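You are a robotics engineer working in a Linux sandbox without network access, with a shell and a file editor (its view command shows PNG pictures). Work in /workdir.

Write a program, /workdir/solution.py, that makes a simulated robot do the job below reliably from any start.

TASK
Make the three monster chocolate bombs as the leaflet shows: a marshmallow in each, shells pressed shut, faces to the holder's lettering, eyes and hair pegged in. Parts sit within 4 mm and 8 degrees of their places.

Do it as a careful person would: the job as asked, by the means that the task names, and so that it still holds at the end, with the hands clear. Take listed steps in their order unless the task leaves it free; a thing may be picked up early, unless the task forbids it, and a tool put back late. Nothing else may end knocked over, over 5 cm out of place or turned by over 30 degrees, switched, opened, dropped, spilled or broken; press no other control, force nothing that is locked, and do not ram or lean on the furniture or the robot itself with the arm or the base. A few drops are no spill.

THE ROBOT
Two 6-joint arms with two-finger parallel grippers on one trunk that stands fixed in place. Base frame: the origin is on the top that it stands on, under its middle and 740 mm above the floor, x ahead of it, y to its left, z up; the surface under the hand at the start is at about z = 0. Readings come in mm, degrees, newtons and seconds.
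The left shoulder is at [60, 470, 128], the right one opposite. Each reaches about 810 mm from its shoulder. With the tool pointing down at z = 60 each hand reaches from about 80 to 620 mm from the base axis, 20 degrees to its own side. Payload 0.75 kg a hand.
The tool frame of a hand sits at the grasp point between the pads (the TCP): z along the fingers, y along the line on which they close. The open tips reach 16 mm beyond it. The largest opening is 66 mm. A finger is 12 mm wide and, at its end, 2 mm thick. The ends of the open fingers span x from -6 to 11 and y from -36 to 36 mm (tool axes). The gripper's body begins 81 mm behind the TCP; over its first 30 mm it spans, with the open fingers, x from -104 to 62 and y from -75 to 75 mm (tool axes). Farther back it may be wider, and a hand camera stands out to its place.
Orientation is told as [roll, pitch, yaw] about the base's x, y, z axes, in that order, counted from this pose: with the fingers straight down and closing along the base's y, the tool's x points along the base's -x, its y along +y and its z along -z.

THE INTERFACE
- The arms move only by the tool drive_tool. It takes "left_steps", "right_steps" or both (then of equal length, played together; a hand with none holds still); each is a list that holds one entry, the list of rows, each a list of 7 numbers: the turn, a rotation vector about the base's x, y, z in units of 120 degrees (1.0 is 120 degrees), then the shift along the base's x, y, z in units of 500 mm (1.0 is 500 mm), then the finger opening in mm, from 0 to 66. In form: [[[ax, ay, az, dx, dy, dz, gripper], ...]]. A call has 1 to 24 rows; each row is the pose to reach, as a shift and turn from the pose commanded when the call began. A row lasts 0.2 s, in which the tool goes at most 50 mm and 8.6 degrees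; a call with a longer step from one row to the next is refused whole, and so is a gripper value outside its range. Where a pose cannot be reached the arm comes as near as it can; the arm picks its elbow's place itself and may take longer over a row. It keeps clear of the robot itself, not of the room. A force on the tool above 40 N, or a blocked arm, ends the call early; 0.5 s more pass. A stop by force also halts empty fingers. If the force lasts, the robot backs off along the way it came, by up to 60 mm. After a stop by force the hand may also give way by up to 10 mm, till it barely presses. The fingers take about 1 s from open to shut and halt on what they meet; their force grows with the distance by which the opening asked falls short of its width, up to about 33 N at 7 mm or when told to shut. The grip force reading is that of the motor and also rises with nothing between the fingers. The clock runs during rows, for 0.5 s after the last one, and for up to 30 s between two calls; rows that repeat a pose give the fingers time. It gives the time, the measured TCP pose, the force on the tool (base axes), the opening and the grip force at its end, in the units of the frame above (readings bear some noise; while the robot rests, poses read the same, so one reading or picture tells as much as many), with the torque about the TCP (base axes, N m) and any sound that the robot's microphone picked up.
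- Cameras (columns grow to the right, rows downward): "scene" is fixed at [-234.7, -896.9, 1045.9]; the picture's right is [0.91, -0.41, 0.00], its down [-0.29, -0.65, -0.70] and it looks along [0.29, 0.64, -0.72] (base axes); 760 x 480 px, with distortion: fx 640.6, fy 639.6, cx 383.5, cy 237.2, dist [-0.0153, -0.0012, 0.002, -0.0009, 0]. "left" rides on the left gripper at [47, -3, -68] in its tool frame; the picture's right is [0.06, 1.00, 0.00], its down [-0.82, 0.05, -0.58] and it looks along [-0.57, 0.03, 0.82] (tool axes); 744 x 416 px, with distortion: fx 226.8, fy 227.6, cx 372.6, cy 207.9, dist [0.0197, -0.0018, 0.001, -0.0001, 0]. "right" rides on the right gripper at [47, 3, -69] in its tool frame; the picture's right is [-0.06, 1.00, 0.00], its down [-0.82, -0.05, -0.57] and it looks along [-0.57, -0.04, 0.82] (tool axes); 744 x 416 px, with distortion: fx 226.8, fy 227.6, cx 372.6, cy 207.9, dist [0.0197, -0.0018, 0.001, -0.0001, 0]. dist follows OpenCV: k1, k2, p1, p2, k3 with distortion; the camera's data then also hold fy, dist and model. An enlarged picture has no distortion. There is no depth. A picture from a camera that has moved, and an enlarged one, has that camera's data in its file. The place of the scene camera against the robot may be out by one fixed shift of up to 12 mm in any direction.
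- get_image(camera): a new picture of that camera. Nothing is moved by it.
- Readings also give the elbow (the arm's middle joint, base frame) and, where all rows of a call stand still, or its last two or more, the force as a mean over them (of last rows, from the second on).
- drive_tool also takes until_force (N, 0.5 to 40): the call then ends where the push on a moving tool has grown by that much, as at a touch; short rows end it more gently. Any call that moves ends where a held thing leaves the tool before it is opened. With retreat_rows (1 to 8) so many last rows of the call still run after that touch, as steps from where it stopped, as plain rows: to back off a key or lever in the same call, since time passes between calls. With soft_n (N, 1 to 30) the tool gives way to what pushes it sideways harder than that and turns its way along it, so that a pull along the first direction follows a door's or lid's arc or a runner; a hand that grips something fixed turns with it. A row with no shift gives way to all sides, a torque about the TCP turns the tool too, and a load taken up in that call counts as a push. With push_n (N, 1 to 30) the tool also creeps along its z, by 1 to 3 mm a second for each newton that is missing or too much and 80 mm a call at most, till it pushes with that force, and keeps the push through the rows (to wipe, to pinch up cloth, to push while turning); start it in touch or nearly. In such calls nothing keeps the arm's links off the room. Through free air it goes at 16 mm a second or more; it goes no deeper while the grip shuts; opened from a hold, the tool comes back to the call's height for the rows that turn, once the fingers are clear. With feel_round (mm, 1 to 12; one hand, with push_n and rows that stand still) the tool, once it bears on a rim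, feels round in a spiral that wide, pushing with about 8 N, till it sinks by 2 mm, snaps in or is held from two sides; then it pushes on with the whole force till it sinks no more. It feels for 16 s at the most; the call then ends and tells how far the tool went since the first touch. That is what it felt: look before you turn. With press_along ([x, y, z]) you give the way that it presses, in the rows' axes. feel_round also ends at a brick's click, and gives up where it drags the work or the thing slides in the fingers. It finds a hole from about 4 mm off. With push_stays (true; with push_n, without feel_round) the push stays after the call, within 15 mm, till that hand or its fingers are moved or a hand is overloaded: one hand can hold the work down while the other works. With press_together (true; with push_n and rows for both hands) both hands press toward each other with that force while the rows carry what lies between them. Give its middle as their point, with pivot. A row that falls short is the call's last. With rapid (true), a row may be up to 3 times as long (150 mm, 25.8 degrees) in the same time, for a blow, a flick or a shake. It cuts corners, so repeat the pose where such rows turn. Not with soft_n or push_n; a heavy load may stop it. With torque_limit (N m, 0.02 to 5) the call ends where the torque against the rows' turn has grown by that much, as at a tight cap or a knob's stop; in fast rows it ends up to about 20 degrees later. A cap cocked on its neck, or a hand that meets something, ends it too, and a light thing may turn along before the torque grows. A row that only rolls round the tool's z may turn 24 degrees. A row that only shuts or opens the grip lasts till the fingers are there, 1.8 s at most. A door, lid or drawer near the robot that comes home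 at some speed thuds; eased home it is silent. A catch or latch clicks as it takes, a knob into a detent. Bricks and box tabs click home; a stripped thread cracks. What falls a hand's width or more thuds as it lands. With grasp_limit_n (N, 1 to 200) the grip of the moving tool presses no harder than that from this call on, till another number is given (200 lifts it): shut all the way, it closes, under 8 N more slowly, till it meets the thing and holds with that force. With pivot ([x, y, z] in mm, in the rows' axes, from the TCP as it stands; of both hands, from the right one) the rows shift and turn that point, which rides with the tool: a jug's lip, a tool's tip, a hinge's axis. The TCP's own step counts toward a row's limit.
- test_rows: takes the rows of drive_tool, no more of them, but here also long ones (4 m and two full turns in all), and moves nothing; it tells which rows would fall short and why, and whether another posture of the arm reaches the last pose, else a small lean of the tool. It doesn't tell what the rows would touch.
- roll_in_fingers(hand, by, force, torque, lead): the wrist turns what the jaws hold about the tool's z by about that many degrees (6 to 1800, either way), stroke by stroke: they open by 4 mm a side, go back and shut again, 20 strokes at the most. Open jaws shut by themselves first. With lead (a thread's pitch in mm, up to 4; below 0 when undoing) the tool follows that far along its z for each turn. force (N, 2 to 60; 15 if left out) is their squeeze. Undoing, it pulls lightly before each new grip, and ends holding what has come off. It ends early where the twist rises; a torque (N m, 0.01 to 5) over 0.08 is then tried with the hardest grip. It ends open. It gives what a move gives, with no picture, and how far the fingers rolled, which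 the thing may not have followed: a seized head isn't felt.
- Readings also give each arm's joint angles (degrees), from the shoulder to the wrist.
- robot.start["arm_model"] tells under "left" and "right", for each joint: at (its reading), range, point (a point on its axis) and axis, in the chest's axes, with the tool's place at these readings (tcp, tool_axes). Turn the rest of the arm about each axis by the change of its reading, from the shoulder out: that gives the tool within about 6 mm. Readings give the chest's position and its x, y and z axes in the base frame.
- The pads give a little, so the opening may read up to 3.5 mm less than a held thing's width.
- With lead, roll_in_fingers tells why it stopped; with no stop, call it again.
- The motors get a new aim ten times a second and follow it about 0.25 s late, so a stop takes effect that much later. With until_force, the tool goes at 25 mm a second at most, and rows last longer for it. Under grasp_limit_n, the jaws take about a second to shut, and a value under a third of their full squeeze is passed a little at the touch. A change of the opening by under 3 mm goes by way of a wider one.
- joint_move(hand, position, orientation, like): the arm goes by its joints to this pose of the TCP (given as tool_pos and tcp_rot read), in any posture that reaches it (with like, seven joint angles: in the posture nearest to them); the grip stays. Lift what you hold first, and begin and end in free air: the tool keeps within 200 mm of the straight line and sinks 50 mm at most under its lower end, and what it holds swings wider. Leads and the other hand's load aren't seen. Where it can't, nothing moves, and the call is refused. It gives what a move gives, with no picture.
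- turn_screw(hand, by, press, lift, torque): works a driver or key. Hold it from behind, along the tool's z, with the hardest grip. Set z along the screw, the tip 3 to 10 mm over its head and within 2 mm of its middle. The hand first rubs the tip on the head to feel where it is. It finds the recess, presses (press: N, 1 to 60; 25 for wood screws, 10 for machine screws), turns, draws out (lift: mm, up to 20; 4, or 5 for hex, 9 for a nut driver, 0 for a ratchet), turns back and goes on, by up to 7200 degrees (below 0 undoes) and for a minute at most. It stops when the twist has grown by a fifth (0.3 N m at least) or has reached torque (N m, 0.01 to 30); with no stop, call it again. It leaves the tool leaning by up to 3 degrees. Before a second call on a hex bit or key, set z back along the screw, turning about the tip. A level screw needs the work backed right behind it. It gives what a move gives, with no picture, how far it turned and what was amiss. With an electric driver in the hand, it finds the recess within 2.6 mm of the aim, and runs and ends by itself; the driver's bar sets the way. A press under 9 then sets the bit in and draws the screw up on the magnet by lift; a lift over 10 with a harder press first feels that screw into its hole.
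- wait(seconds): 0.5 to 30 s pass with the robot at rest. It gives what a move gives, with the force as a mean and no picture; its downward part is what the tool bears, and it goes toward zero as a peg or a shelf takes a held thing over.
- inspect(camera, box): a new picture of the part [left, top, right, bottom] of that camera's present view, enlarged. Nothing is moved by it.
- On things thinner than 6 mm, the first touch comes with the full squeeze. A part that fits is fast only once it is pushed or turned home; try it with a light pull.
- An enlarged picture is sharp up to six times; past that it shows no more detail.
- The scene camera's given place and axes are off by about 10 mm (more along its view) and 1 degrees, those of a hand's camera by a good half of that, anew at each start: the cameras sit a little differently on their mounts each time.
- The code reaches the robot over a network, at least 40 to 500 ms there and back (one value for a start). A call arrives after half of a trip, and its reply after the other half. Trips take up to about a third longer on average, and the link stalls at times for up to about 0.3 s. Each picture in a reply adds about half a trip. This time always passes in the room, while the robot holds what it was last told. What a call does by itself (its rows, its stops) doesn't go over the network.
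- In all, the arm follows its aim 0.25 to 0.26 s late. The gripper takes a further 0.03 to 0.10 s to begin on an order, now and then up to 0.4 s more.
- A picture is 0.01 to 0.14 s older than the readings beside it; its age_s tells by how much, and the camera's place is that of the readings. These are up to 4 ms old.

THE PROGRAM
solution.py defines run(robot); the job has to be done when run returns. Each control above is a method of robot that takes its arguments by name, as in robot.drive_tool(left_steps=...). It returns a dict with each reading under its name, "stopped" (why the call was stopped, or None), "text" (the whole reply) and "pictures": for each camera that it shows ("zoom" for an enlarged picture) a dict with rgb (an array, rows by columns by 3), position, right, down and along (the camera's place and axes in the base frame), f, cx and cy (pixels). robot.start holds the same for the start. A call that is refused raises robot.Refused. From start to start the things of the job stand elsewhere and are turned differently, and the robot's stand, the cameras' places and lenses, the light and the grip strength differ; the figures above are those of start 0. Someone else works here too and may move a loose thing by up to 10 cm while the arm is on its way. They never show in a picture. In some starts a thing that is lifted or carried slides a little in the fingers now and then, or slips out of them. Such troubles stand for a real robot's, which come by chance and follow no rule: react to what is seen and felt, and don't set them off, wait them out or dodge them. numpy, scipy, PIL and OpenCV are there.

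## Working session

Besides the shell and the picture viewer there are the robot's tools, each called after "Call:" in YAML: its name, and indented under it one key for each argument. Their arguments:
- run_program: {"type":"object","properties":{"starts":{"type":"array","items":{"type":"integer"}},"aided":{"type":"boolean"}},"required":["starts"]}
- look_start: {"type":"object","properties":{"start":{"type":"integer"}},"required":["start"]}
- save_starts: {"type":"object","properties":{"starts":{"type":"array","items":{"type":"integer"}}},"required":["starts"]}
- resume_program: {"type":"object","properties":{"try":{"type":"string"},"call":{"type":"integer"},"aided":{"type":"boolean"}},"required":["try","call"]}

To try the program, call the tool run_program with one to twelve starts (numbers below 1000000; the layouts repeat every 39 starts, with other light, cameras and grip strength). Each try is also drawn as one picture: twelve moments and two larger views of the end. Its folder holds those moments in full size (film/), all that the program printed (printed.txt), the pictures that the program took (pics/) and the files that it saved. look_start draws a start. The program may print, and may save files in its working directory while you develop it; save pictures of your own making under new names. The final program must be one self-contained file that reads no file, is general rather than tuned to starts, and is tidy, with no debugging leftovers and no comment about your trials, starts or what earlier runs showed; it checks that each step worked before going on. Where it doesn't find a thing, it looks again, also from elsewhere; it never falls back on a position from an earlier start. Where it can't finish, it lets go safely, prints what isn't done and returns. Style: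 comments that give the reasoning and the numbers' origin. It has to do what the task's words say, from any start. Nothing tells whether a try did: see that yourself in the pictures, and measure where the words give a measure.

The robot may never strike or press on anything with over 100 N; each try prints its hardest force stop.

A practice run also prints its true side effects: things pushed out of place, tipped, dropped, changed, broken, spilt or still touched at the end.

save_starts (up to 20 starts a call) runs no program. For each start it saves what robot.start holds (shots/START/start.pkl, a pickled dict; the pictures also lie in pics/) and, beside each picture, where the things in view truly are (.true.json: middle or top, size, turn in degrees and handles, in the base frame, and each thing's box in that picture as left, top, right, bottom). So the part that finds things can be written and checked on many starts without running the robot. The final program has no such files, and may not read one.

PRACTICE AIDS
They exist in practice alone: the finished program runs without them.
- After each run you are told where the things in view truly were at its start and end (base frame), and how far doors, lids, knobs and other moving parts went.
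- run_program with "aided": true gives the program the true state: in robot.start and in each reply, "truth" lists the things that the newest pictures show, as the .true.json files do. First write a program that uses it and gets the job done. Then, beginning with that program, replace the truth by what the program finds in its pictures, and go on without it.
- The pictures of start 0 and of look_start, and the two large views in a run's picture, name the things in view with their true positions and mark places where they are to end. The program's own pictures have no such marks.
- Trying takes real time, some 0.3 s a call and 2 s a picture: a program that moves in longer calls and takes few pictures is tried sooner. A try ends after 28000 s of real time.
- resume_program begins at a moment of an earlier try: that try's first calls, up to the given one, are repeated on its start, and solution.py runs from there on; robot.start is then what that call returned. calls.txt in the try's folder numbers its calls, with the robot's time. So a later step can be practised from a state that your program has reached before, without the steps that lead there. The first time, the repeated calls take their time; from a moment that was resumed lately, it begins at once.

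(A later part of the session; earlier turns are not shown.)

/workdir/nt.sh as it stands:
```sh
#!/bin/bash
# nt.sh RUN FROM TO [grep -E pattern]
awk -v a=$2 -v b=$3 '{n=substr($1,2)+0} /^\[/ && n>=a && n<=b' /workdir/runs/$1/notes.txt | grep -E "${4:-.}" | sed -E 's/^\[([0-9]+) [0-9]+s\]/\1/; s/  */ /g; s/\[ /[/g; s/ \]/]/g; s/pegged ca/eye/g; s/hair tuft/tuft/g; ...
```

Call:
run_program:
  starts: [172,173,174,175,176,177,178,179,180,181]
  aided: true

```text
start 172: the program ran to its end; ended at 1058 s after 622 calls; force stops 0; side effects: none; picture: runs/049_start172/film.png
truly, at the start (base frame, mm): case holder middle [290.0, 8.0, 26.0], turned -90.0 degrees; green bottom shell middle [400.0, -97.0, 24.0], turned -58.0 degrees; large marshmallow middle [397.0, -377.0, 22.0], turned -163.0 degrees; pegged candy eye middle [370.0, -244.0, 21.0], turned -124.0 degrees; pegged candy eye middle [357.0, -351.0, 21.0], turned 139.0 degrees; hair tuft middle [176.0, -63.0, 24.0], turned 49.0 degrees; orange bottom shell middle [105.0, 244.0, 12.0], turned 102.0 degrees; large marshmallow middle [439.0, -362.0, 22.0], turned 140.0 degrees; pegged candy eye middle [112.0, -63.0, 9.0], turned 11.0 degrees; pegged candy eye middle [213.0, 30.0, 21.0], turned 110.0 degrees; hair tuft middle [143.0, -150.0, 24.0], turned 160.0 degrees; purple bottom shell middle [141.0, 150.0, 24.0], turned -161.0 degrees; large marshmallow middle [454.0, -160.0, 22.0], turned 178.0 degrees; pegged candy eye middle [404.0, -271.0, 21.0], turned -143.0 degrees; pegged candy eye middle [97.0, -11.0, 9.0], turned 45.0 degrees; hair tuft middle [200.0, -320.0, 24.0], turned -153.0 degrees
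truly, at the end (base frame, mm): case holder middle [290.0, 8.0, 26.0], turned -90.0 degrees; green bottom shell middle [289.0, 93.0, 38.0], turned -12.0 degrees; pegged candy eye middle [284.0, -86.0, 78.0], turned -75.0 degrees; pegged candy eye middle [285.0, -1.0, 78.0], turned 160.0 degrees; hair tuft middle [303.0, 93.0, 81.0], turned 31.0 degrees; orange bottom shell middle [289.0, 9.0, 38.0], turned 95.0 degrees; pegged candy eye middle [285.0, 83.0, 78.0], turned 92.0 degrees; pegged candy eye middle [285.0, 103.0, 78.0], turned 13.0 degrees; hair tuft middle [302.0, 8.0, 81.0], turned 9.0 degrees; purple bottom shell middle [288.0, -76.0, 38.0], turned -160.0 degrees; pegged candy eye middle [285.0, 18.0, 78.0], turned -143.0 degrees; pegged candy eye middle [284.0, -67.0, 78.0], turned 19.0 degrees; hair tuft middle [302.0, -75.0, 81.0], turned 161.0 degrees; green face shell middle [289.0, 93.0, 60.0], turned -89.0 degrees; orange face shell middle [289.0, 9.0, 60.0], turned -92.0 degrees; purple face shell middle [288.0, -76.0, 60.0], turned -87.0 degrees
All three bombs are made.
VERDICT off (2.3, 'tuft') tilt 0 yaws [0, -1, 2] unseen 3 troubles 0

start 173: the program ran to its end; ended at 1311 s after 630 calls; force stops 0; side effects: none; picture: runs/049_start173/film.png
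truly, at the start (base frame, mm): case holder middle [312.0, 16.0, 26.0], turned -78.0 degrees; green bottom shell middle [106.0, 163.0, 12.0], turned 0.0 degrees; large marshmallow middle [263.0, -153.0, 22.0], turned -129.0 degrees; pegged candy eye middle [174.0, -89.0, 21.0], turned -23.0 degrees; pegged candy eye middle [122.0, 87.0, 9.0], turned 49.0 degrees; hair tuft middle [234.0, -323.0, 24.0], turned -68.0 degrees; orange bottom shell middle [432.0, 314.0, 24.0], turned -4.0 degrees; large marshmallow middle [189.0, -126.0, 22.0], turned -138.0 degrees; pegged candy eye middle [371.0, -282.0, 21.0], turned 33.0 degrees; pegged candy eye middle [317.0, -150.0, 21.0], turned 140.0 degrees; hair tuft middle [421.0, -265.0, 24.0], turned -141.0 degrees; purple bottom shell middle [183.0, -8.0, 24.0], turned 11.0 degrees; large marshmallow middle [169.0, -333.0, 22.0], turned -164.0 degrees; pegged candy eye middle [279.0, -332.0, 21.0], turned 14.0 degrees; pegged candy eye middle [399.0, -323.0, 21.0], turned -38.0 degrees; hair tuft middle [121.0, -239.0, 12.0], turned -142.0 degrees
truly, at the end (base frame, mm): case holder middle [312.0, 16.0, 26.0], turned -78.0 degrees; pegged candy eye middle [288.0, 108.0, 78.0], turned 28.0 degrees; pegged candy eye middle [292.0, 89.0, 78.0], turned 128.0 degrees; hair tuft middle [343.0, -64.0, 81.0], turned 5.0 degrees; orange bottom shell middle [310.0, 16.0, 38.0], turned -6.0 degrees; pegged candy eye middle [324.0, -58.0, 78.0], turned -150.0 degrees; pegged candy eye middle [328.0, -76.0, 78.0], turned 73.0 degrees; hair tuft middle [323.0, 19.0, 81.0], turned 91.0 degrees; purple bottom shell middle [330.0, -66.0, 38.0], turned 15.0 degrees; pegged candy eye middle [305.0, 25.0, 78.0], turned 0.0 degrees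; pegged candy eye middle [308.0, 6.0, 78.0], turned -79.0 degrees; hair tuft middle [307.0, 101.0, 81.0], turned 126.0 degrees; green face shell middle [294.0, 99.0, 60.0], turned -79.0 degrees; orange face shell middle [310.0, 16.0, 60.0], turned -79.0 degrees; purple face shell middle [330.0, -66.0, 60.0], turned -77.0 degrees
All three bombs are made.
VERDICT off (2.0, 'orange bottom') tilt 0 yaws [-2, -2, -1] unseen 3 troubles 1

start 174: the program ran to its end; ended at 1229 s after 681 calls; force stops 0; side effects: none; picture: runs/049_start174/film.png
truly, at the start (base frame, mm): case holder middle [290.0, 8.0, 26.0], turned -90.0 degrees; green bottom shell middle [107.0, 107.0, 12.0], turned -33.0 degrees; large marshmallow middle [412.0, -102.0, 22.0], turned 30.0 degrees; pegged candy eye middle [239.0, -155.0, 21.0], turned -117.0 degrees; pegged candy eye middle [444.0, -367.0, 21.0], turned 159.0 degrees; hair tuft middle [402.0, -260.0, 19.0], turned -103.0 degrees; orange bottom shell middle [125.0, 237.0, 18.0], turned 5.0 degrees; large marshmallow middle [146.0, -333.0, 22.0], turned -146.0 degrees; pegged candy eye middle [87.0, -184.0, 9.0], turned -119.0 degrees; pegged candy eye middle [370.0, -251.0, 21.0], turned 78.0 degrees; hair tuft middle [304.0, -371.0, 24.0], turned 124.0 degrees; purple bottom shell middle [400.0, 42.0, 24.0], turned -33.0 degrees; large marshmallow middle [485.0, -254.0, 11.0], turned -90.0 degrees; pegged candy eye middle [372.0, -372.0, 21.0], turned -55.0 degrees; pegged candy eye middle [290.0, -318.0, 21.0], turned 25.0 degrees; hair tuft middle [423.0, -278.0, 24.0], turned 22.0 degrees
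truly, at the end (base frame, mm): case holder middle [290.0, 8.0, 26.0], turned -90.0 degrees; green bottom shell middle [290.0, 94.0, 38.0], turned -32.0 degrees; pegged candy eye middle [285.0, -2.0, 78.0], turned 111.0 degrees; pegged candy eye middle [287.0, 84.0, 78.0], turned 122.0 degrees; hair tuft middle [304.0, 94.0, 81.0], turned 152.0 degrees; orange bottom shell middle [289.0, 7.0, 38.0], turned 9.0 degrees; pegged candy eye middle [286.0, -67.0, 78.0], turned -104.0 degrees; pegged candy eye middle [286.0, -86.0, 78.0], turned 139.0 degrees; hair tuft middle [302.0, 7.0, 81.0], turned -146.0 degrees; purple bottom shell middle [290.0, -76.0, 38.0], turned -84.0 degrees; pegged candy eye middle [286.0, 17.0, 78.0], turned -89.0 degrees; pegged candy eye middle [286.0, 103.0, 78.0], turned 8.0 degrees; hair tuft middle [303.0, -77.0, 81.0], turned 139.0 degrees; green face shell middle [290.0, 94.0, 60.0], turned -87.0 degrees; orange face shell middle [289.0, 7.0, 60.0], turned -92.0 degrees; purple face shell middle [290.0, -76.0, 60.0], turned -90.0 degrees
All three bombs are made.
VERDICT off (1.6, 'tuft') tilt 0 yaws [2, -2, -1] unseen 3 troubles 0

start 175: the program ran to its end; ended at 1167 s after 658 calls; force stops 0; side effects: none; picture: runs/049_start175/film.png
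truly, at the start (base frame, mm): case holder middle [290.0, 8.0, 26.0], turned -90.0 degrees; green bottom shell middle [183.0, 32.0, 24.0], turned 125.0 degrees; large marshmallow middle [179.0, -30.0, 22.0], turned -91.0 degrees; pegged candy eye middle [375.0, -78.0, 21.0], turned 8.0 degrees; pegged candy eye middle [441.0, -303.0, 21.0], turned -54.0 degrees; hair tuft middle [392.0, -315.0, 24.0], turned -32.0 degrees; orange bottom shell middle [124.0, 214.0, 18.0], turned 168.0 degrees; large marshmallow middle [301.0, -401.0, 11.0], turned 0.0 degrees; pegged candy eye middle [216.0, -141.0, 21.0], turned -166.0 degrees; pegged candy eye middle [464.0, -243.0, 21.0], turned 34.0 degrees; hair tuft middle [252.0, -331.0, 24.0], turned -50.0 degrees; purple bottom shell middle [390.0, 377.0, 24.0], turned -85.0 degrees; large marshmallow middle [489.0, -317.0, 10.0], turned 37.0 degrees; pegged candy eye middle [392.0, 17.0, 21.0], turned -137.0 degrees; pegged candy eye middle [126.0, -281.0, 9.0], turned 76.0 degrees; hair tuft middle [430.0, -240.0, 24.0], turned -26.0 degrees
truly, at the end (base frame, mm): case holder middle [290.0, 8.0, 26.0], turned -90.0 degrees; green bottom shell middle [291.0, 94.0, 38.0], turned 124.0 degrees; pegged candy eye middle [285.0, 17.0, 78.0], turned -45.0 degrees; pegged candy eye middle [284.0, -2.0, 78.0], turned -150.0 degrees; hair tuft middle [304.0, -77.0, 81.0], turned -125.0 degrees; orange bottom shell middle [289.0, 8.0, 38.0], turned 168.0 degrees; pegged candy eye middle [287.0, -67.0, 78.0], turned 160.0 degrees; pegged candy eye middle [287.0, -85.0, 78.0], turned 45.0 degrees; hair tuft middle [305.0, 94.0, 81.0], turned 4.0 degrees; purple bottom shell middle [291.0, -76.0, 38.0], turned -1.0 degrees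; pegged candy eye middle [286.0, 104.0, 78.0], turned -101.0 degrees; pegged candy eye middle [287.0, 84.0, 78.0], turned -34.0 degrees; hair tuft middle [302.0, 7.0, 81.0], turned 78.0 degrees; green face shell middle [291.0, 94.0, 60.0], turned -89.0 degrees; orange face shell middle [289.0, 8.0, 60.0], turned -92.0 degrees; purple face shell middle [291.0, -76.0, 60.0], turned -91.0 degrees
All three bombs are made.
VERDICT off (2.1, 'tuft') tilt 0 yaws [1, -2, -2] unseen 3 troubles 0

start 176: the program ran to its end; ended at 1260 s after 662 calls; force stops 0; side effects: none; picture: runs/049_start176/film.png
truly, at the start (base frame, mm): case holder middle [290.0, 8.0, 26.0], turned -90.0 degrees; green bottom shell middle [408.0, 89.0, 24.0], turned -30.0 degrees; large marshmallow middle [227.0, -323.0, 22.0], turned -115.0 degrees; pegged candy eye middle [317.0, -438.0, 9.0], turned 19.0 degrees; pegged candy eye middle [146.0, -320.0, 21.0], turned -4.0 degrees; hair tuft middle [488.0, -327.0, 12.0], turned -46.0 degrees; orange bottom shell middle [421.0, -81.0, 24.0], turned -155.0 degrees; large marshmallow middle [201.0, -41.0, 22.0], turned 10.0 degrees; pegged candy eye middle [431.0, -286.0, 21.0], turned -96.0 degrees; pegged candy eye middle [389.0, -239.0, 21.0], turned 32.0 degrees; hair tuft middle [227.0, -362.0, 24.0], turned 14.0 degrees; purple bottom shell middle [123.0, 114.0, 18.0], turned -158.0 degrees; large marshmallow middle [394.0, -336.0, 22.0], turned -139.0 degrees; pegged candy eye middle [180.0, -344.0, 21.0], turned 135.0 degrees; pegged candy eye middle [179.0, -167.0, 21.0], turned -39.0 degrees; hair tuft middle [155.0, -111.0, 24.0], turned 132.0 degrees
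truly, at the end (base frame, mm): case holder middle [290.0, 8.0, 26.0], turned -90.0 degrees; pegged candy eye middle [284.0, -67.0, 78.0], turned 37.0 degrees; pegged candy eye middle [285.0, 84.0, 78.0], turned -116.0 degrees; hair tuft middle [302.0, 8.0, 81.0], turned 43.0 degrees; orange bottom shell middle [288.0, 8.0, 38.0], turned -142.0 degrees; pegged candy eye middle [284.0, -1.0, 78.0], turned -77.0 degrees; pegged candy eye middle [284.0, 17.0, 78.0], turned -4.0 degrees; hair tuft middle [302.0, -76.0, 81.0], turned 11.0 degrees; purple bottom shell middle [289.0, -76.0, 38.0], turned -94.0 degrees; pegged candy eye middle [284.0, 103.0, 78.0], turned 30.0 degrees; pegged candy eye middle [284.0, -86.0, 78.0], turned 123.0 degrees; hair tuft middle [302.0, 94.0, 81.0], turned 58.0 degrees; green face shell middle [289.0, 94.0, 60.0], turned -89.0 degrees; orange face shell middle [288.0, 8.0, 60.0], turned -90.0 degrees; purple face shell middle [289.0, -76.0, 60.0], turned -90.0 degrees
All three bombs are made.
VERDICT off (2.0, 'orange bottom') tilt 0 yaws [2, 0, 1] unseen 3 troubles 1

start 177: the program ran to its end; ended at 1385 s after 647 calls; force stops 0; side effects: none; picture: runs/049_start177/film.png
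truly, at the start (base frame, mm): case holder middle [290.0, 8.0, 26.0], turned -90.0 degrees; green bottom shell middle [314.0, 185.0, 24.0], turned 88.0 degrees; large marshmallow middle [156.0, -149.0, 22.0], turned 72.0 degrees; pegged candy eye middle [457.0, -44.0, 21.0], turned 4.0 degrees; hair tuft middle [374.0, 82.0, 24.0], turned -89.0 degrees; orange bottom shell middle [177.0, 178.0, 24.0], turned 174.0 degrees; large marshmallow middle [390.0, 31.0, 22.0], turned -20.0 degrees; pegged candy eye middle [356.0, -196.0, 21.0], turned 107.0 degrees; pegged candy eye middle [439.0, -356.0, 21.0], turned -79.0 degrees; hair tuft middle [197.0, 10.0, 24.0], turned 108.0 degrees; purple bottom shell middle [145.0, -89.0, 24.0], turned 6.0 degrees; large marshmallow middle [354.0, -310.0, 22.0], turned -47.0 degrees; pegged candy eye middle [268.0, -379.0, 21.0], turned 152.0 degrees; pegged candy eye middle [260.0, -314.0, 21.0], turned 28.0 degrees; hair tuft middle [343.0, -348.0, 24.0], turned 159.0 degrees; green face shell middle [282.0, 354.0, 29.0], turned 87.0 degrees
truly, at the end (base frame, mm): case holder middle [290.0, 8.0, 26.0], turned -90.0 degrees; green bottom shell middle [292.0, 93.0, 38.0], turned 92.0 degrees; pegged candy eye middle [288.0, 102.0, 78.0], turned 91.0 degrees; pegged candy eye middle [287.0, -88.0, 78.0], turned 111.0 degrees; hair tuft middle [305.0, 92.0, 81.0], turned 103.0 degrees; orange bottom shell middle [290.0, 9.0, 38.0], turned 177.0 degrees; pegged candy eye middle [287.0, -69.0, 78.0], turned 46.0 degrees; pegged candy eye middle [286.0, 19.0, 78.0], turned 136.0 degrees; hair tuft middle [303.0, 9.0, 81.0], turned 173.0 degrees; purple bottom shell middle [291.0, -78.0, 38.0], turned 11.0 degrees; pegged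 candy eye middle [288.0, 83.0, 78.0], turned 147.0 degrees; pegged candy eye middle [285.0, -1.0, 78.0], turned 175.0 degrees; hair tuft middle [304.0, -78.0, 81.0], turned -83.0 degrees; green face shell middle [292.0, 93.0, 60.0], turned -90.0 degrees; orange face shell middle [290.0, 9.0, 60.0], turned -91.0 degrees; purple face shell middle [291.0, -78.0, 60.0], turned -89.0 degrees
All three bombs are made.
VERDICT off (2.4, 'eye') tilt 0 yaws [-1, -1, 1] unseen 3 troubles 1

start 178: the program ran to its end; ended at 1076 s after 607 calls; force stops 0; side effects: none; picture: runs/049_start178/film.png
truly, at the start (base frame, mm): case holder middle [290.0, 8.0, 26.0], turned -90.0 degrees; green bottom shell middle [436.0, -80.0, 24.0], turned 174.0 degrees; large marshmallow middle [445.0, -198.0, 22.0], turned 37.0 degrees; pegged candy eye middle [445.0, -329.0, 21.0], turned 149.0 degrees; pegged candy eye middle [432.0, -294.0, 21.0], turned 14.0 degrees; hair tuft middle [360.0, -319.0, 24.0], turned 75.0 degrees; orange bottom shell middle [254.0, 409.0, 18.0], turned 93.0 degrees; large marshmallow middle [487.0, -252.0, 10.0], turned 106.0 degrees; pegged candy eye middle [387.0, -218.0, 21.0], turned 117.0 degrees; pegged candy eye middle [117.0, -122.0, 9.0], turned 81.0 degrees; hair tuft middle [116.0, -11.0, 12.0], turned -131.0 degrees; purple bottom shell middle [402.0, 32.0, 24.0], turned -38.0 degrees; large marshmallow middle [437.0, -381.0, 22.0], turned -128.0 degrees; pegged candy eye middle [200.0, -145.0, 21.0], turned -93.0 degrees; pegged candy eye middle [173.0, -346.0, 21.0], turned -156.0 degrees; hair tuft middle [212.0, -313.0, 24.0], turned -64.0 degrees
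truly, at the end (base frame, mm): case holder middle [290.0, 8.0, 26.0], turned -90.0 degrees; green bottom shell middle [290.0, 94.0, 38.0], turned -169.0 degrees; pegged candy eye middle [286.0, -86.0, 78.0], turned 167.0 degrees; pegged candy eye middle [287.0, -3.0, 78.0], turned -48.0 degrees; hair tuft middle [303.0, -77.0, 81.0], turned -10.0 degrees; orange bottom shell middle [290.0, 6.0, 38.0], turned 46.0 degrees; pegged candy eye middle [286.0, 15.0, 78.0], turned 111.0 degrees; pegged candy eye middle [286.0, 104.0, 78.0], turned 78.0 degrees; hair tuft middle [303.0, 93.0, 81.0], turned -81.0 degrees; purple bottom shell middle [290.0, -76.0, 38.0], turned -81.0 degrees; pegged candy eye middle [286.0, -67.0, 78.0], turned -140.0 degrees; pegged candy eye middle [285.0, 85.0, 78.0], turned 103.0 degrees; hair tuft middle [304.0, 6.0, 81.0], turned -138.0 degrees; green face shell middle [290.0, 94.0, 60.0], turned -93.0 degrees; orange face shell middle [290.0, 6.0, 60.0], turned -90.0 degrees; purple face shell middle [290.0, -76.0, 60.0], turned -91.0 degrees
All three bombs are made.
VERDICT off (2.5, 'eye') tilt 0 yaws [-4, 2, -1] unseen 3 troubles 0

start 179: the program ran to its end; ended at 1299 s after 755 calls; force stops 0; side effects: none; picture: runs/049_start179/film.png
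truly, at the start (base frame, mm): case holder middle [290.0, 8.0, 26.0], turned -90.0 degrees; green bottom shell middle [263.0, 229.0, 24.0], turned 35.0 degrees; large marshmallow middle [434.0, -225.0, 22.0], turned 89.0 degrees; pegged candy eye middle [459.0, -307.0, 21.0], turned 97.0 degrees; hair tuft middle [493.0, -284.0, 12.0], turned -179.0 degrees; orange bottom shell middle [458.0, 290.0, 24.0], turned -41.0 degrees; large marshmallow middle [371.0, 69.0, 22.0], turned 0.0 degrees; pegged candy eye middle [410.0, -91.0, 21.0], turned -63.0 degrees; hair tuft middle [367.0, -100.0, 24.0], turned -29.0 degrees; purple bottom shell middle [183.0, 142.0, 24.0], turned -25.0 degrees; large marshmallow middle [439.0, -347.0, 22.0], turned 155.0 degrees; green face shell middle [176.0, 284.0, 29.0], turned -83.0 degrees; orange face shell middle [113.0, -5.0, 23.0], turned 171.0 degrees; purple face shell middle [259.0, 384.0, 29.0], turned -108.0 degrees; bomb board middle [300.0, 8.0, 13.0], turned -90.0 degrees; bomb leaflet middle [584.0, -25.0, 133.0], turned -89.0 degrees
truly, at the end (base frame, mm): case holder middle [290.0, 8.0, 26.0], turned -90.0 degrees; green bottom shell middle [289.0, 94.0, 38.0], turned 34.0 degrees; pegged candy eye middle [286.0, -68.0, 78.0], turned 86.0 degrees; pegged candy eye middle [285.0, -2.0, 78.0], turned -170.0 degrees; hair tuft middle [304.0, -77.0, 81.0], turned -96.0 degrees; orange bottom shell middle [289.0, 7.0, 38.0], turned -44.0 degrees; pegged candy eye middle [285.0, 17.0, 78.0], turned -137.0 degrees; pegged candy eye middle [286.0, 104.0, 78.0], turned 1.0 degrees; hair tuft middle [303.0, 93.0, 81.0], turned -123.0 degrees; purple bottom shell middle [290.0, -77.0, 38.0], turned 104.0 degrees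; pegged candy eye middle [284.0, 85.0, 78.0], turned -149.0 degrees; pegged candy eye middle [286.0, -87.0, 78.0], turned 78.0 degrees; hair tuft middle [302.0, 7.0, 81.0], turned -123.0 degrees; green face shell middle [289.0, 94.0, 60.0], turned -93.0 degrees; orange face shell middle [289.0, 7.0, 60.0], turned -91.0 degrees; purple face shell middle [290.0, -77.0, 60.0], turned -88.0 degrees
All three bombs are made.
VERDICT off (2.3, 'eye') tilt 0 yaws [-5, -1, 1] unseen 3 troubles 2

start 180: the program ran to its end; ended at 1388 s after 711 calls; force stops 0; side effects: none; picture: runs/049_start180/film.png
truly, at the start (base frame, mm): case holder middle [295.0, -13.0, 26.0], turned 11.0 degrees; green bottom shell middle [275.0, 241.0, 24.0], turned -114.0 degrees; large marshmallow middle [305.0, -322.0, 22.0], turned -174.0 degrees; pegged candy eye middle [187.0, -311.0, 21.0], turned 114.0 degrees; hair tuft middle [191.0, -142.0, 24.0], turned 67.0 degrees; orange bottom shell middle [461.0, 259.0, 24.0], turned -92.0 degrees; large marshmallow middle [480.0, -307.0, 10.0], turned -150.0 degrees; pegged candy eye middle [449.0, -186.0, 21.0], turned -125.0 degrees; pegged candy eye middle [463.0, -346.0, 21.0], turned 5.0 degrees; hair tuft middle [357.0, -312.0, 24.0], turned 51.0 degrees; purple bottom shell middle [183.0, 148.0, 24.0], turned -123.0 degrees; large marshmallow middle [118.0, -190.0, 10.0], turned -19.0 degrees; pegged candy eye middle [144.0, -255.0, 21.0], turned -12.0 degrees; pegged candy eye middle [220.0, -359.0, 21.0], turned 173.0 degrees; hair tuft middle [190.0, -108.0, 24.0], turned -81.0 degrees; green face shell middle [277.0, 393.0, 29.0], turned -123.0 degrees
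truly, at the end (base frame, mm): case holder middle [295.0, -13.0, 26.0], turned 11.0 degrees; green bottom shell middle [211.0, -29.0, 38.0], turned -120.0 degrees; pegged candy eye middle [388.0, 1.0, 78.0], turned 100.0 degrees; pegged candy eye middle [288.0, -18.0, 78.0], turned 144.0 degrees; hair tuft middle [294.0, 1.0, 81.0], turned -34.0 degrees; orange bottom shell middle [296.0, -12.0, 38.0], turned -106.0 degrees; pegged candy eye middle [203.0, -35.0, 78.0], turned -51.0 degrees; pegged candy eye middle [306.0, -15.0, 78.0], turned -58.0 degrees; hair tuft middle [209.0, -15.0, 81.0], turned -139.0 degrees; purple bottom shell middle [378.0, 3.0, 38.0], turned -122.0 degrees; pegged candy eye middle [221.0, -31.0, 78.0], turned -84.0 degrees; pegged candy eye middle [370.0, -3.0, 78.0], turned 13.0 degrees; hair tuft middle [375.0, 16.0, 81.0], turned -47.0 degrees; green face shell middle [211.0, -29.0, 60.0], turned 11.0 degrees; orange face shell middle [296.0, -12.0, 60.0], turned 10.0 degrees; purple face shell middle [378.0, 3.0, 60.0], turned 11.0 degrees
All three bombs are made.
VERDICT off (1.8, 'tuft') tilt 0 yaws [0, -1, 2] unseen 3 troubles 2

start 181: the program ran to its end; ended at 1347 s after 758 calls; force stops 0; side effects: none; picture: runs/049_start181/film.png
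truly, at the start (base frame, mm): case holder middle [290.0, 8.0, 26.0], turned -90.0 degrees; green bottom shell middle [106.0, 232.0, 12.0], turned -11.0 degrees; large marshmallow middle [147.0, -134.0, 22.0], turned 23.0 degrees; pegged candy eye middle [371.0, -136.0, 21.0], turned -162.0 degrees; pegged candy eye middle [374.0, -417.0, 9.0], turned -92.0 degrees; hair tuft middle [361.0, -291.0, 24.0], turned -137.0 degrees; orange bottom shell middle [400.0, -24.0, 24.0], turned 131.0 degrees; large marshmallow middle [240.0, -367.0, 22.0], turned 56.0 degrees; pegged candy eye middle [175.0, -209.0, 21.0], turned -110.0 degrees; pegged candy eye middle [436.0, -139.0, 21.0], turned -134.0 degrees; hair tuft middle [377.0, -336.0, 24.0], turned -121.0 degrees; purple bottom shell middle [464.0, 277.0, 24.0], turned -22.0 degrees; large marshmallow middle [159.0, -266.0, 22.0], turned -104.0 degrees; pegged candy eye middle [388.0, 69.0, 21.0], turned -157.0 degrees; pegged candy eye middle [213.0, -21.0, 21.0], turned -167.0 degrees; hair tuft middle [451.0, -307.0, 24.0], turned 31.0 degrees
truly, at the end (base frame, mm): case holder middle [291.0, 7.0, 26.0], turned -90.0 degrees; green bottom shell middle [292.0, 92.0, 38.0], turned -2.0 degrees; pegged candy eye middle [286.0, 18.0, 78.0], turned 149.0 degrees; pegged candy eye middle [287.0, -70.0, 78.0], turned 112.0 degrees; hair tuft middle [306.0, 93.0, 81.0], turned -79.0 degrees; orange bottom shell middle [290.0, 8.0, 38.0], turned 122.0 degrees; pegged candy eye middle [286.0, -1.0, 78.0], turned -134.0 degrees; pegged candy eye middle [288.0, -89.0, 78.0], turned -110.0 degrees; hair tuft middle [304.0, 8.0, 81.0], turned -74.0 degrees; purple bottom shell middle [291.0, -79.0, 38.0], turned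 -106.0 degrees; pegged candy eye middle [288.0, 102.0, 78.0], turned -153.0 degrees; pegged candy eye middle [288.0, 83.0, 78.0], turned -163.0 degrees; hair tuft middle [305.0, -79.0, 81.0], turned -15.0 degrees; green face shell middle [292.0, 92.0, 60.0], turned -88.0 degrees; orange face shell middle [290.0, 8.0, 60.0], turned -91.0 degrees; purple face shell middle [291.0, -79.0, 60.0], turned -90.0 degrees
All three bombs are made.
VERDICT off (2.1, 'tuft') tilt 0 yaws [1, -1, 2] unseen 3 troubles 3
```

```bash
cd /workdir && ls && cat mk.sh && cat sm.sh && diff -r src src_049 && echo same && ./sm.sh 049 "|SKEW" | cut -c1-220 | head -120
```

```text
bench13.pkl
body.py
bowlholds.pkl
dl.py
e1.py
e2.py
e3.py
e4.py
e5.py
e6.py
e7.py
e8.py
e9.py
ed.py
exp
fake.py
fing.py
hits.pkl
hold.py
hold2.py
hold3.py
holds.pkl
kin.py
lib0.py
lib1.py
lv.py
maps.pkl
mk.sh
mmrows.pkl
new0.pkl
new1.pkl
nt.sh
old0.pkl
old1.pkl
p1.py
p2.py
p3.py
pics
resume.txt
runs
sheet.py
shots
show.py
sm.sh
solution.py
src
src_016
src_019
src_023
src_027
src_028
src_032
src_034
src_038
src_039
src_040
src_043
src_046
src_048
src_049
st2.py
start0
stats.py
t1.py
t10.py
t100.py
t101.py
t102.py
t103.py
t104.py
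t105.py
t106.py
t11.py
t12.py
t13.py
t14.py
t15.py
t16.py
t17.py
t18.py
t19.py
t2.py
t20.py
t21.py
t22.py
t23.py
t24.py
t25.py
t26.py
t27.py
t28.py
t29.py
t3.py
t30.py
t31.py
t32.py
t33.py
t34.py
t35.py
t36.py
t37.py
t38.py
t39.py
t4.py
t40.py
t41.py
t42.py
t43.py
t44.py
t45.py
t46.py
t47.py
t48.py
t49.py
t5.py
t50.py
t51.py
t52.py
t53.py
t54.py
t55.py
t56.py
t57.py
t58.py
t59.py
t6.py
t60.py
t61.py
t62.py
t63.py
t64.py
t65.npy
t65.py
t66.py
t67.py
t68.py
t69.py
t7.py
t70.py
t71.py
t72.py
t73.py
t74.py
t75.py
t76.py
t77.py
t78.py
t79.py
t8.py
t80.py
t81.py
t82.py
t83.py
t84.py
t85.py
t86.py
t87.py
t88.py
t89.py
t9.py
t90.py
t91.py
t92.py
t93.py
t94.py
t95.py
t96.py
t97.py
t98.py
t99.py
v
vis0.py
#!/bin/bash
cd /workdir; cat src/[a-z]_*.py $([ "$1" = final ] || echo src/dev_log.py) $2 > solution.py; python3 -c "import ast;ast.parse(open('solution.py').read())"; wc -l solution.py
#!/bin/bash
# sm.sh NNN : troubles of all runs with that number
for d in /workdir/runs/$1_*; do r=$(basename $d); echo "== $r"; W=${W:-150} /workdir/nt.sh $r 0 9999 "TROUBLE|STOPPED|CRASH|VERDICT|END|RESULT| via |DO (search|find)|out of reach$2"; done
same
== 049_start172
284 SKEW [-3.1 1.8 0]
441 PLAN eye [374 -243 21] tilt 180 cost 12.6 right lean 45 via [426.8 -349.5 19.4] tilt 90.0@90 yaw 90 3.0s
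480 PLAN eye [98 -10 9] tilt 123 cost 8.2 left lean 18 via [425.5 350.5 19.4] tilt 90.0@90 yaw 90 2.1s
604 DO find_slab
621 RESULT All threeBmbs are made.
621 VERDICT off (2.3, 'tuft') tilt 0 yaws [0, -1, 2] unseen 3 troubles 0
621 END 929s real, 76s cpu ['306500']
== 049_start173
255 SKEW [-4.8 -1.8 0]
465 PLAN eye [369 -284 21] tilt 124 cost 8.3 right lean 19 via [421.9 -333.3 19.4] tilt 90.0@-90 yaw -90 2.1s
467 TROUBLE the eye is no longer where it was
470 PLAN eye [370 -283 21] tilt 180 cost 12.9 right lean 45 via [421.9 -333.3 19.4] tilt 90.0@-90 yaw -90 2.4s
611 DO find_slab
629 RESULT All threeBmbs are made.
629 VERDICT off (2.0, 'oB') tilt 0 yaws [-2, -2, -1] unseen 3 troubles 1
629 END 1087s real, 73s cpu ['302696']
== 049_start174
238 PLAN mm [483 -251 11] tilt 87 cost 7.8 right lean 40 via [171.6 -91.3 12] tilt 0.0@0 yaw -0 2.1s
285 SKEW [3.5 -0.6 0]
466 PLAN eye [367 -247 21] tilt 180 cost 12.8 right lean 45 via [423.4 -348 19.4] tilt 90.0@90 yaw 90 2.9s
512 PLAN eye [86 -184 8] tilt 180 cost 13.1 left lean 45 via [418.4 352 19.4] tilt 90.0@90 yaw 90 2.3s
554 PLAN tuft [400 -258 20] tilt 89 cost 8.5 right lean 1 via [178.5 50.7 19.3] tilt 90.0@135 yaw 135 4.3s
653 DO find_slab
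680 RESULT All threeBmbs are made.
680 VERDICT off (1.6, 'tuft') tilt 0 yaws [2, -2, -1] unseen 3 troubles 0
680 END 998s real, 82s cpu ['307252']
== 049_start175
276 SKEW [3.7 -3.4 0]
329 PLAN pF [478 333 26] tilt 29 cost 5.2 left lean 15 via [178.8 -91.8 17] tilt 0.0@0 yaw -90 8.3s
544 PLAN tuft [256 -331 24] tilt 0 cost 12.3 right lean 53 via [186.7 -49.8 19.3] tilt 90.0@135 yaw 135 4.9s
639 DO find_slab
657 RESULT All threeBmbs are made.
657 VERDICT off (2.1, 'tuft') tilt 0 yaws [1, -2, -2] unseen 3 troubles 0
657 END 993s real, 89s cpu ['304576']
== 049_start176
255 SKEW [3.4 -0.2 0]
461 PLAN eye [304 -445 10] tilt 126 cost 7.9 right lean 21 via [414.2 -356.1 19.4] tilt 90.0@90 yaw 90 3.3s
464 TROUBLE the eye is no longer where it was
467 PLAN eye [171 -170 20] tilt 180 cost 12.8 right lean 45 via [414.2 -356.1 19.4] tilt 90.0@90 yaw 90 3.6s
509 PLAN eye [304 -446 8] tilt 180 cost 13.3 right lean 45 via [414.2 -339.1 19.4] tilt 90.0@-90 yaw -90 2.3s
623 DO find_slab
661 RESULT All threeBmbs are made.
661 VERDICT off (2.0, 'oB') tilt 0 yaws [2, 0, 1] unseen 3 troubles 1
661 END 1077s real, 87s cpu ['301248']
== 049_start177
327 SKEW [5.1 -0.5 0]
338 TROUBLE the pF did not stay as it was put
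609 DO find_slab
646 RESULT All threeBmbs are made.
646 VERDICT off (2.4, 'eye') tilt 0 yaws [-1, -1, 1] unseen 3 troubles 1
646 END 1105s real, 75s cpu ['307736']
== 049_start178
284 SKEW [-4.2 2 0]
591 DO find_slab
606 RESULT All threeBmbs are made.
606 VERDICT off (2.5, 'eye') tilt 0 yaws [-4, 2, -1] unseen 3 troubles 0
606 END 908s real, 71s cpu ['300864']
== 049_start179
307 SKEW [-5.3 -1.1 0]
319 TROUBLE the oF did not stay as it was put
333 TROUBLE the mm has moved in its shell
371 PLAN mm [288 6 63] tilt 28 cost 0.7 left lean 21 via [427.9 354.9 17] tilt 0.0@0 yaw 0 0.3s
394 DO find_slab
400 DO search_seats
739 DO find_slab
754 RESULT All threeBmbs are made.
754 VERDICT off (2.3, 'eye') tilt 0 yaws [-5, -1, 1] unseen 3 troubles 2
754 END 1100s real, 84s cpu ['302556']
== 049_start180
162 STOPPED stopped in row 13 (left hand): the held thing left the tool; the commanded pose is now the measured one
162 TROUBLE stopped in row 13 (left hand): the held thing left the tool; the commanded pose is now the measured one
340 SKEW [1.1 -5.2 0]
350 TROUBLE the gF did not stay as it was put
673 DO find_slab
710 RESULT All threeBmbs are made.
710 VERDICT off (1.8, 'tuft') tilt 0 yaws [0, -1, 2] unseen 3 troubles 2
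710 END 1103s real, 83s cpu ['303960']
== 049_start181
331 SKEW [5.1 -1 0]
352 TROUBLE the hand finds no way to put the pF down
406 TROUBLE the eye is not in the fingers as it was
536 PLAN eye [372 -415 9] tilt 180 cost 15.5 right lean 52 via [423.8 -334.1 19.4] tilt 90.0@-90 yaw -90 2.1s
598 PLAN tuft [360 -291 24] tilt 0 cost 13 right lean 52 via [182.7 -49.9 19.3] tilt 90.0@135 yaw 135 5.1s
646 TROUBLE the tuft is no longer where it was
731 DO find_slab
757 RESULT All threeBmbs are made.
757 VERDICT off (2.1, 'tuft') tilt 0 yaws [1, -1, 2] unseen 3 troubles 3
757 END 1105s real, 98s cpu ['305352']
```

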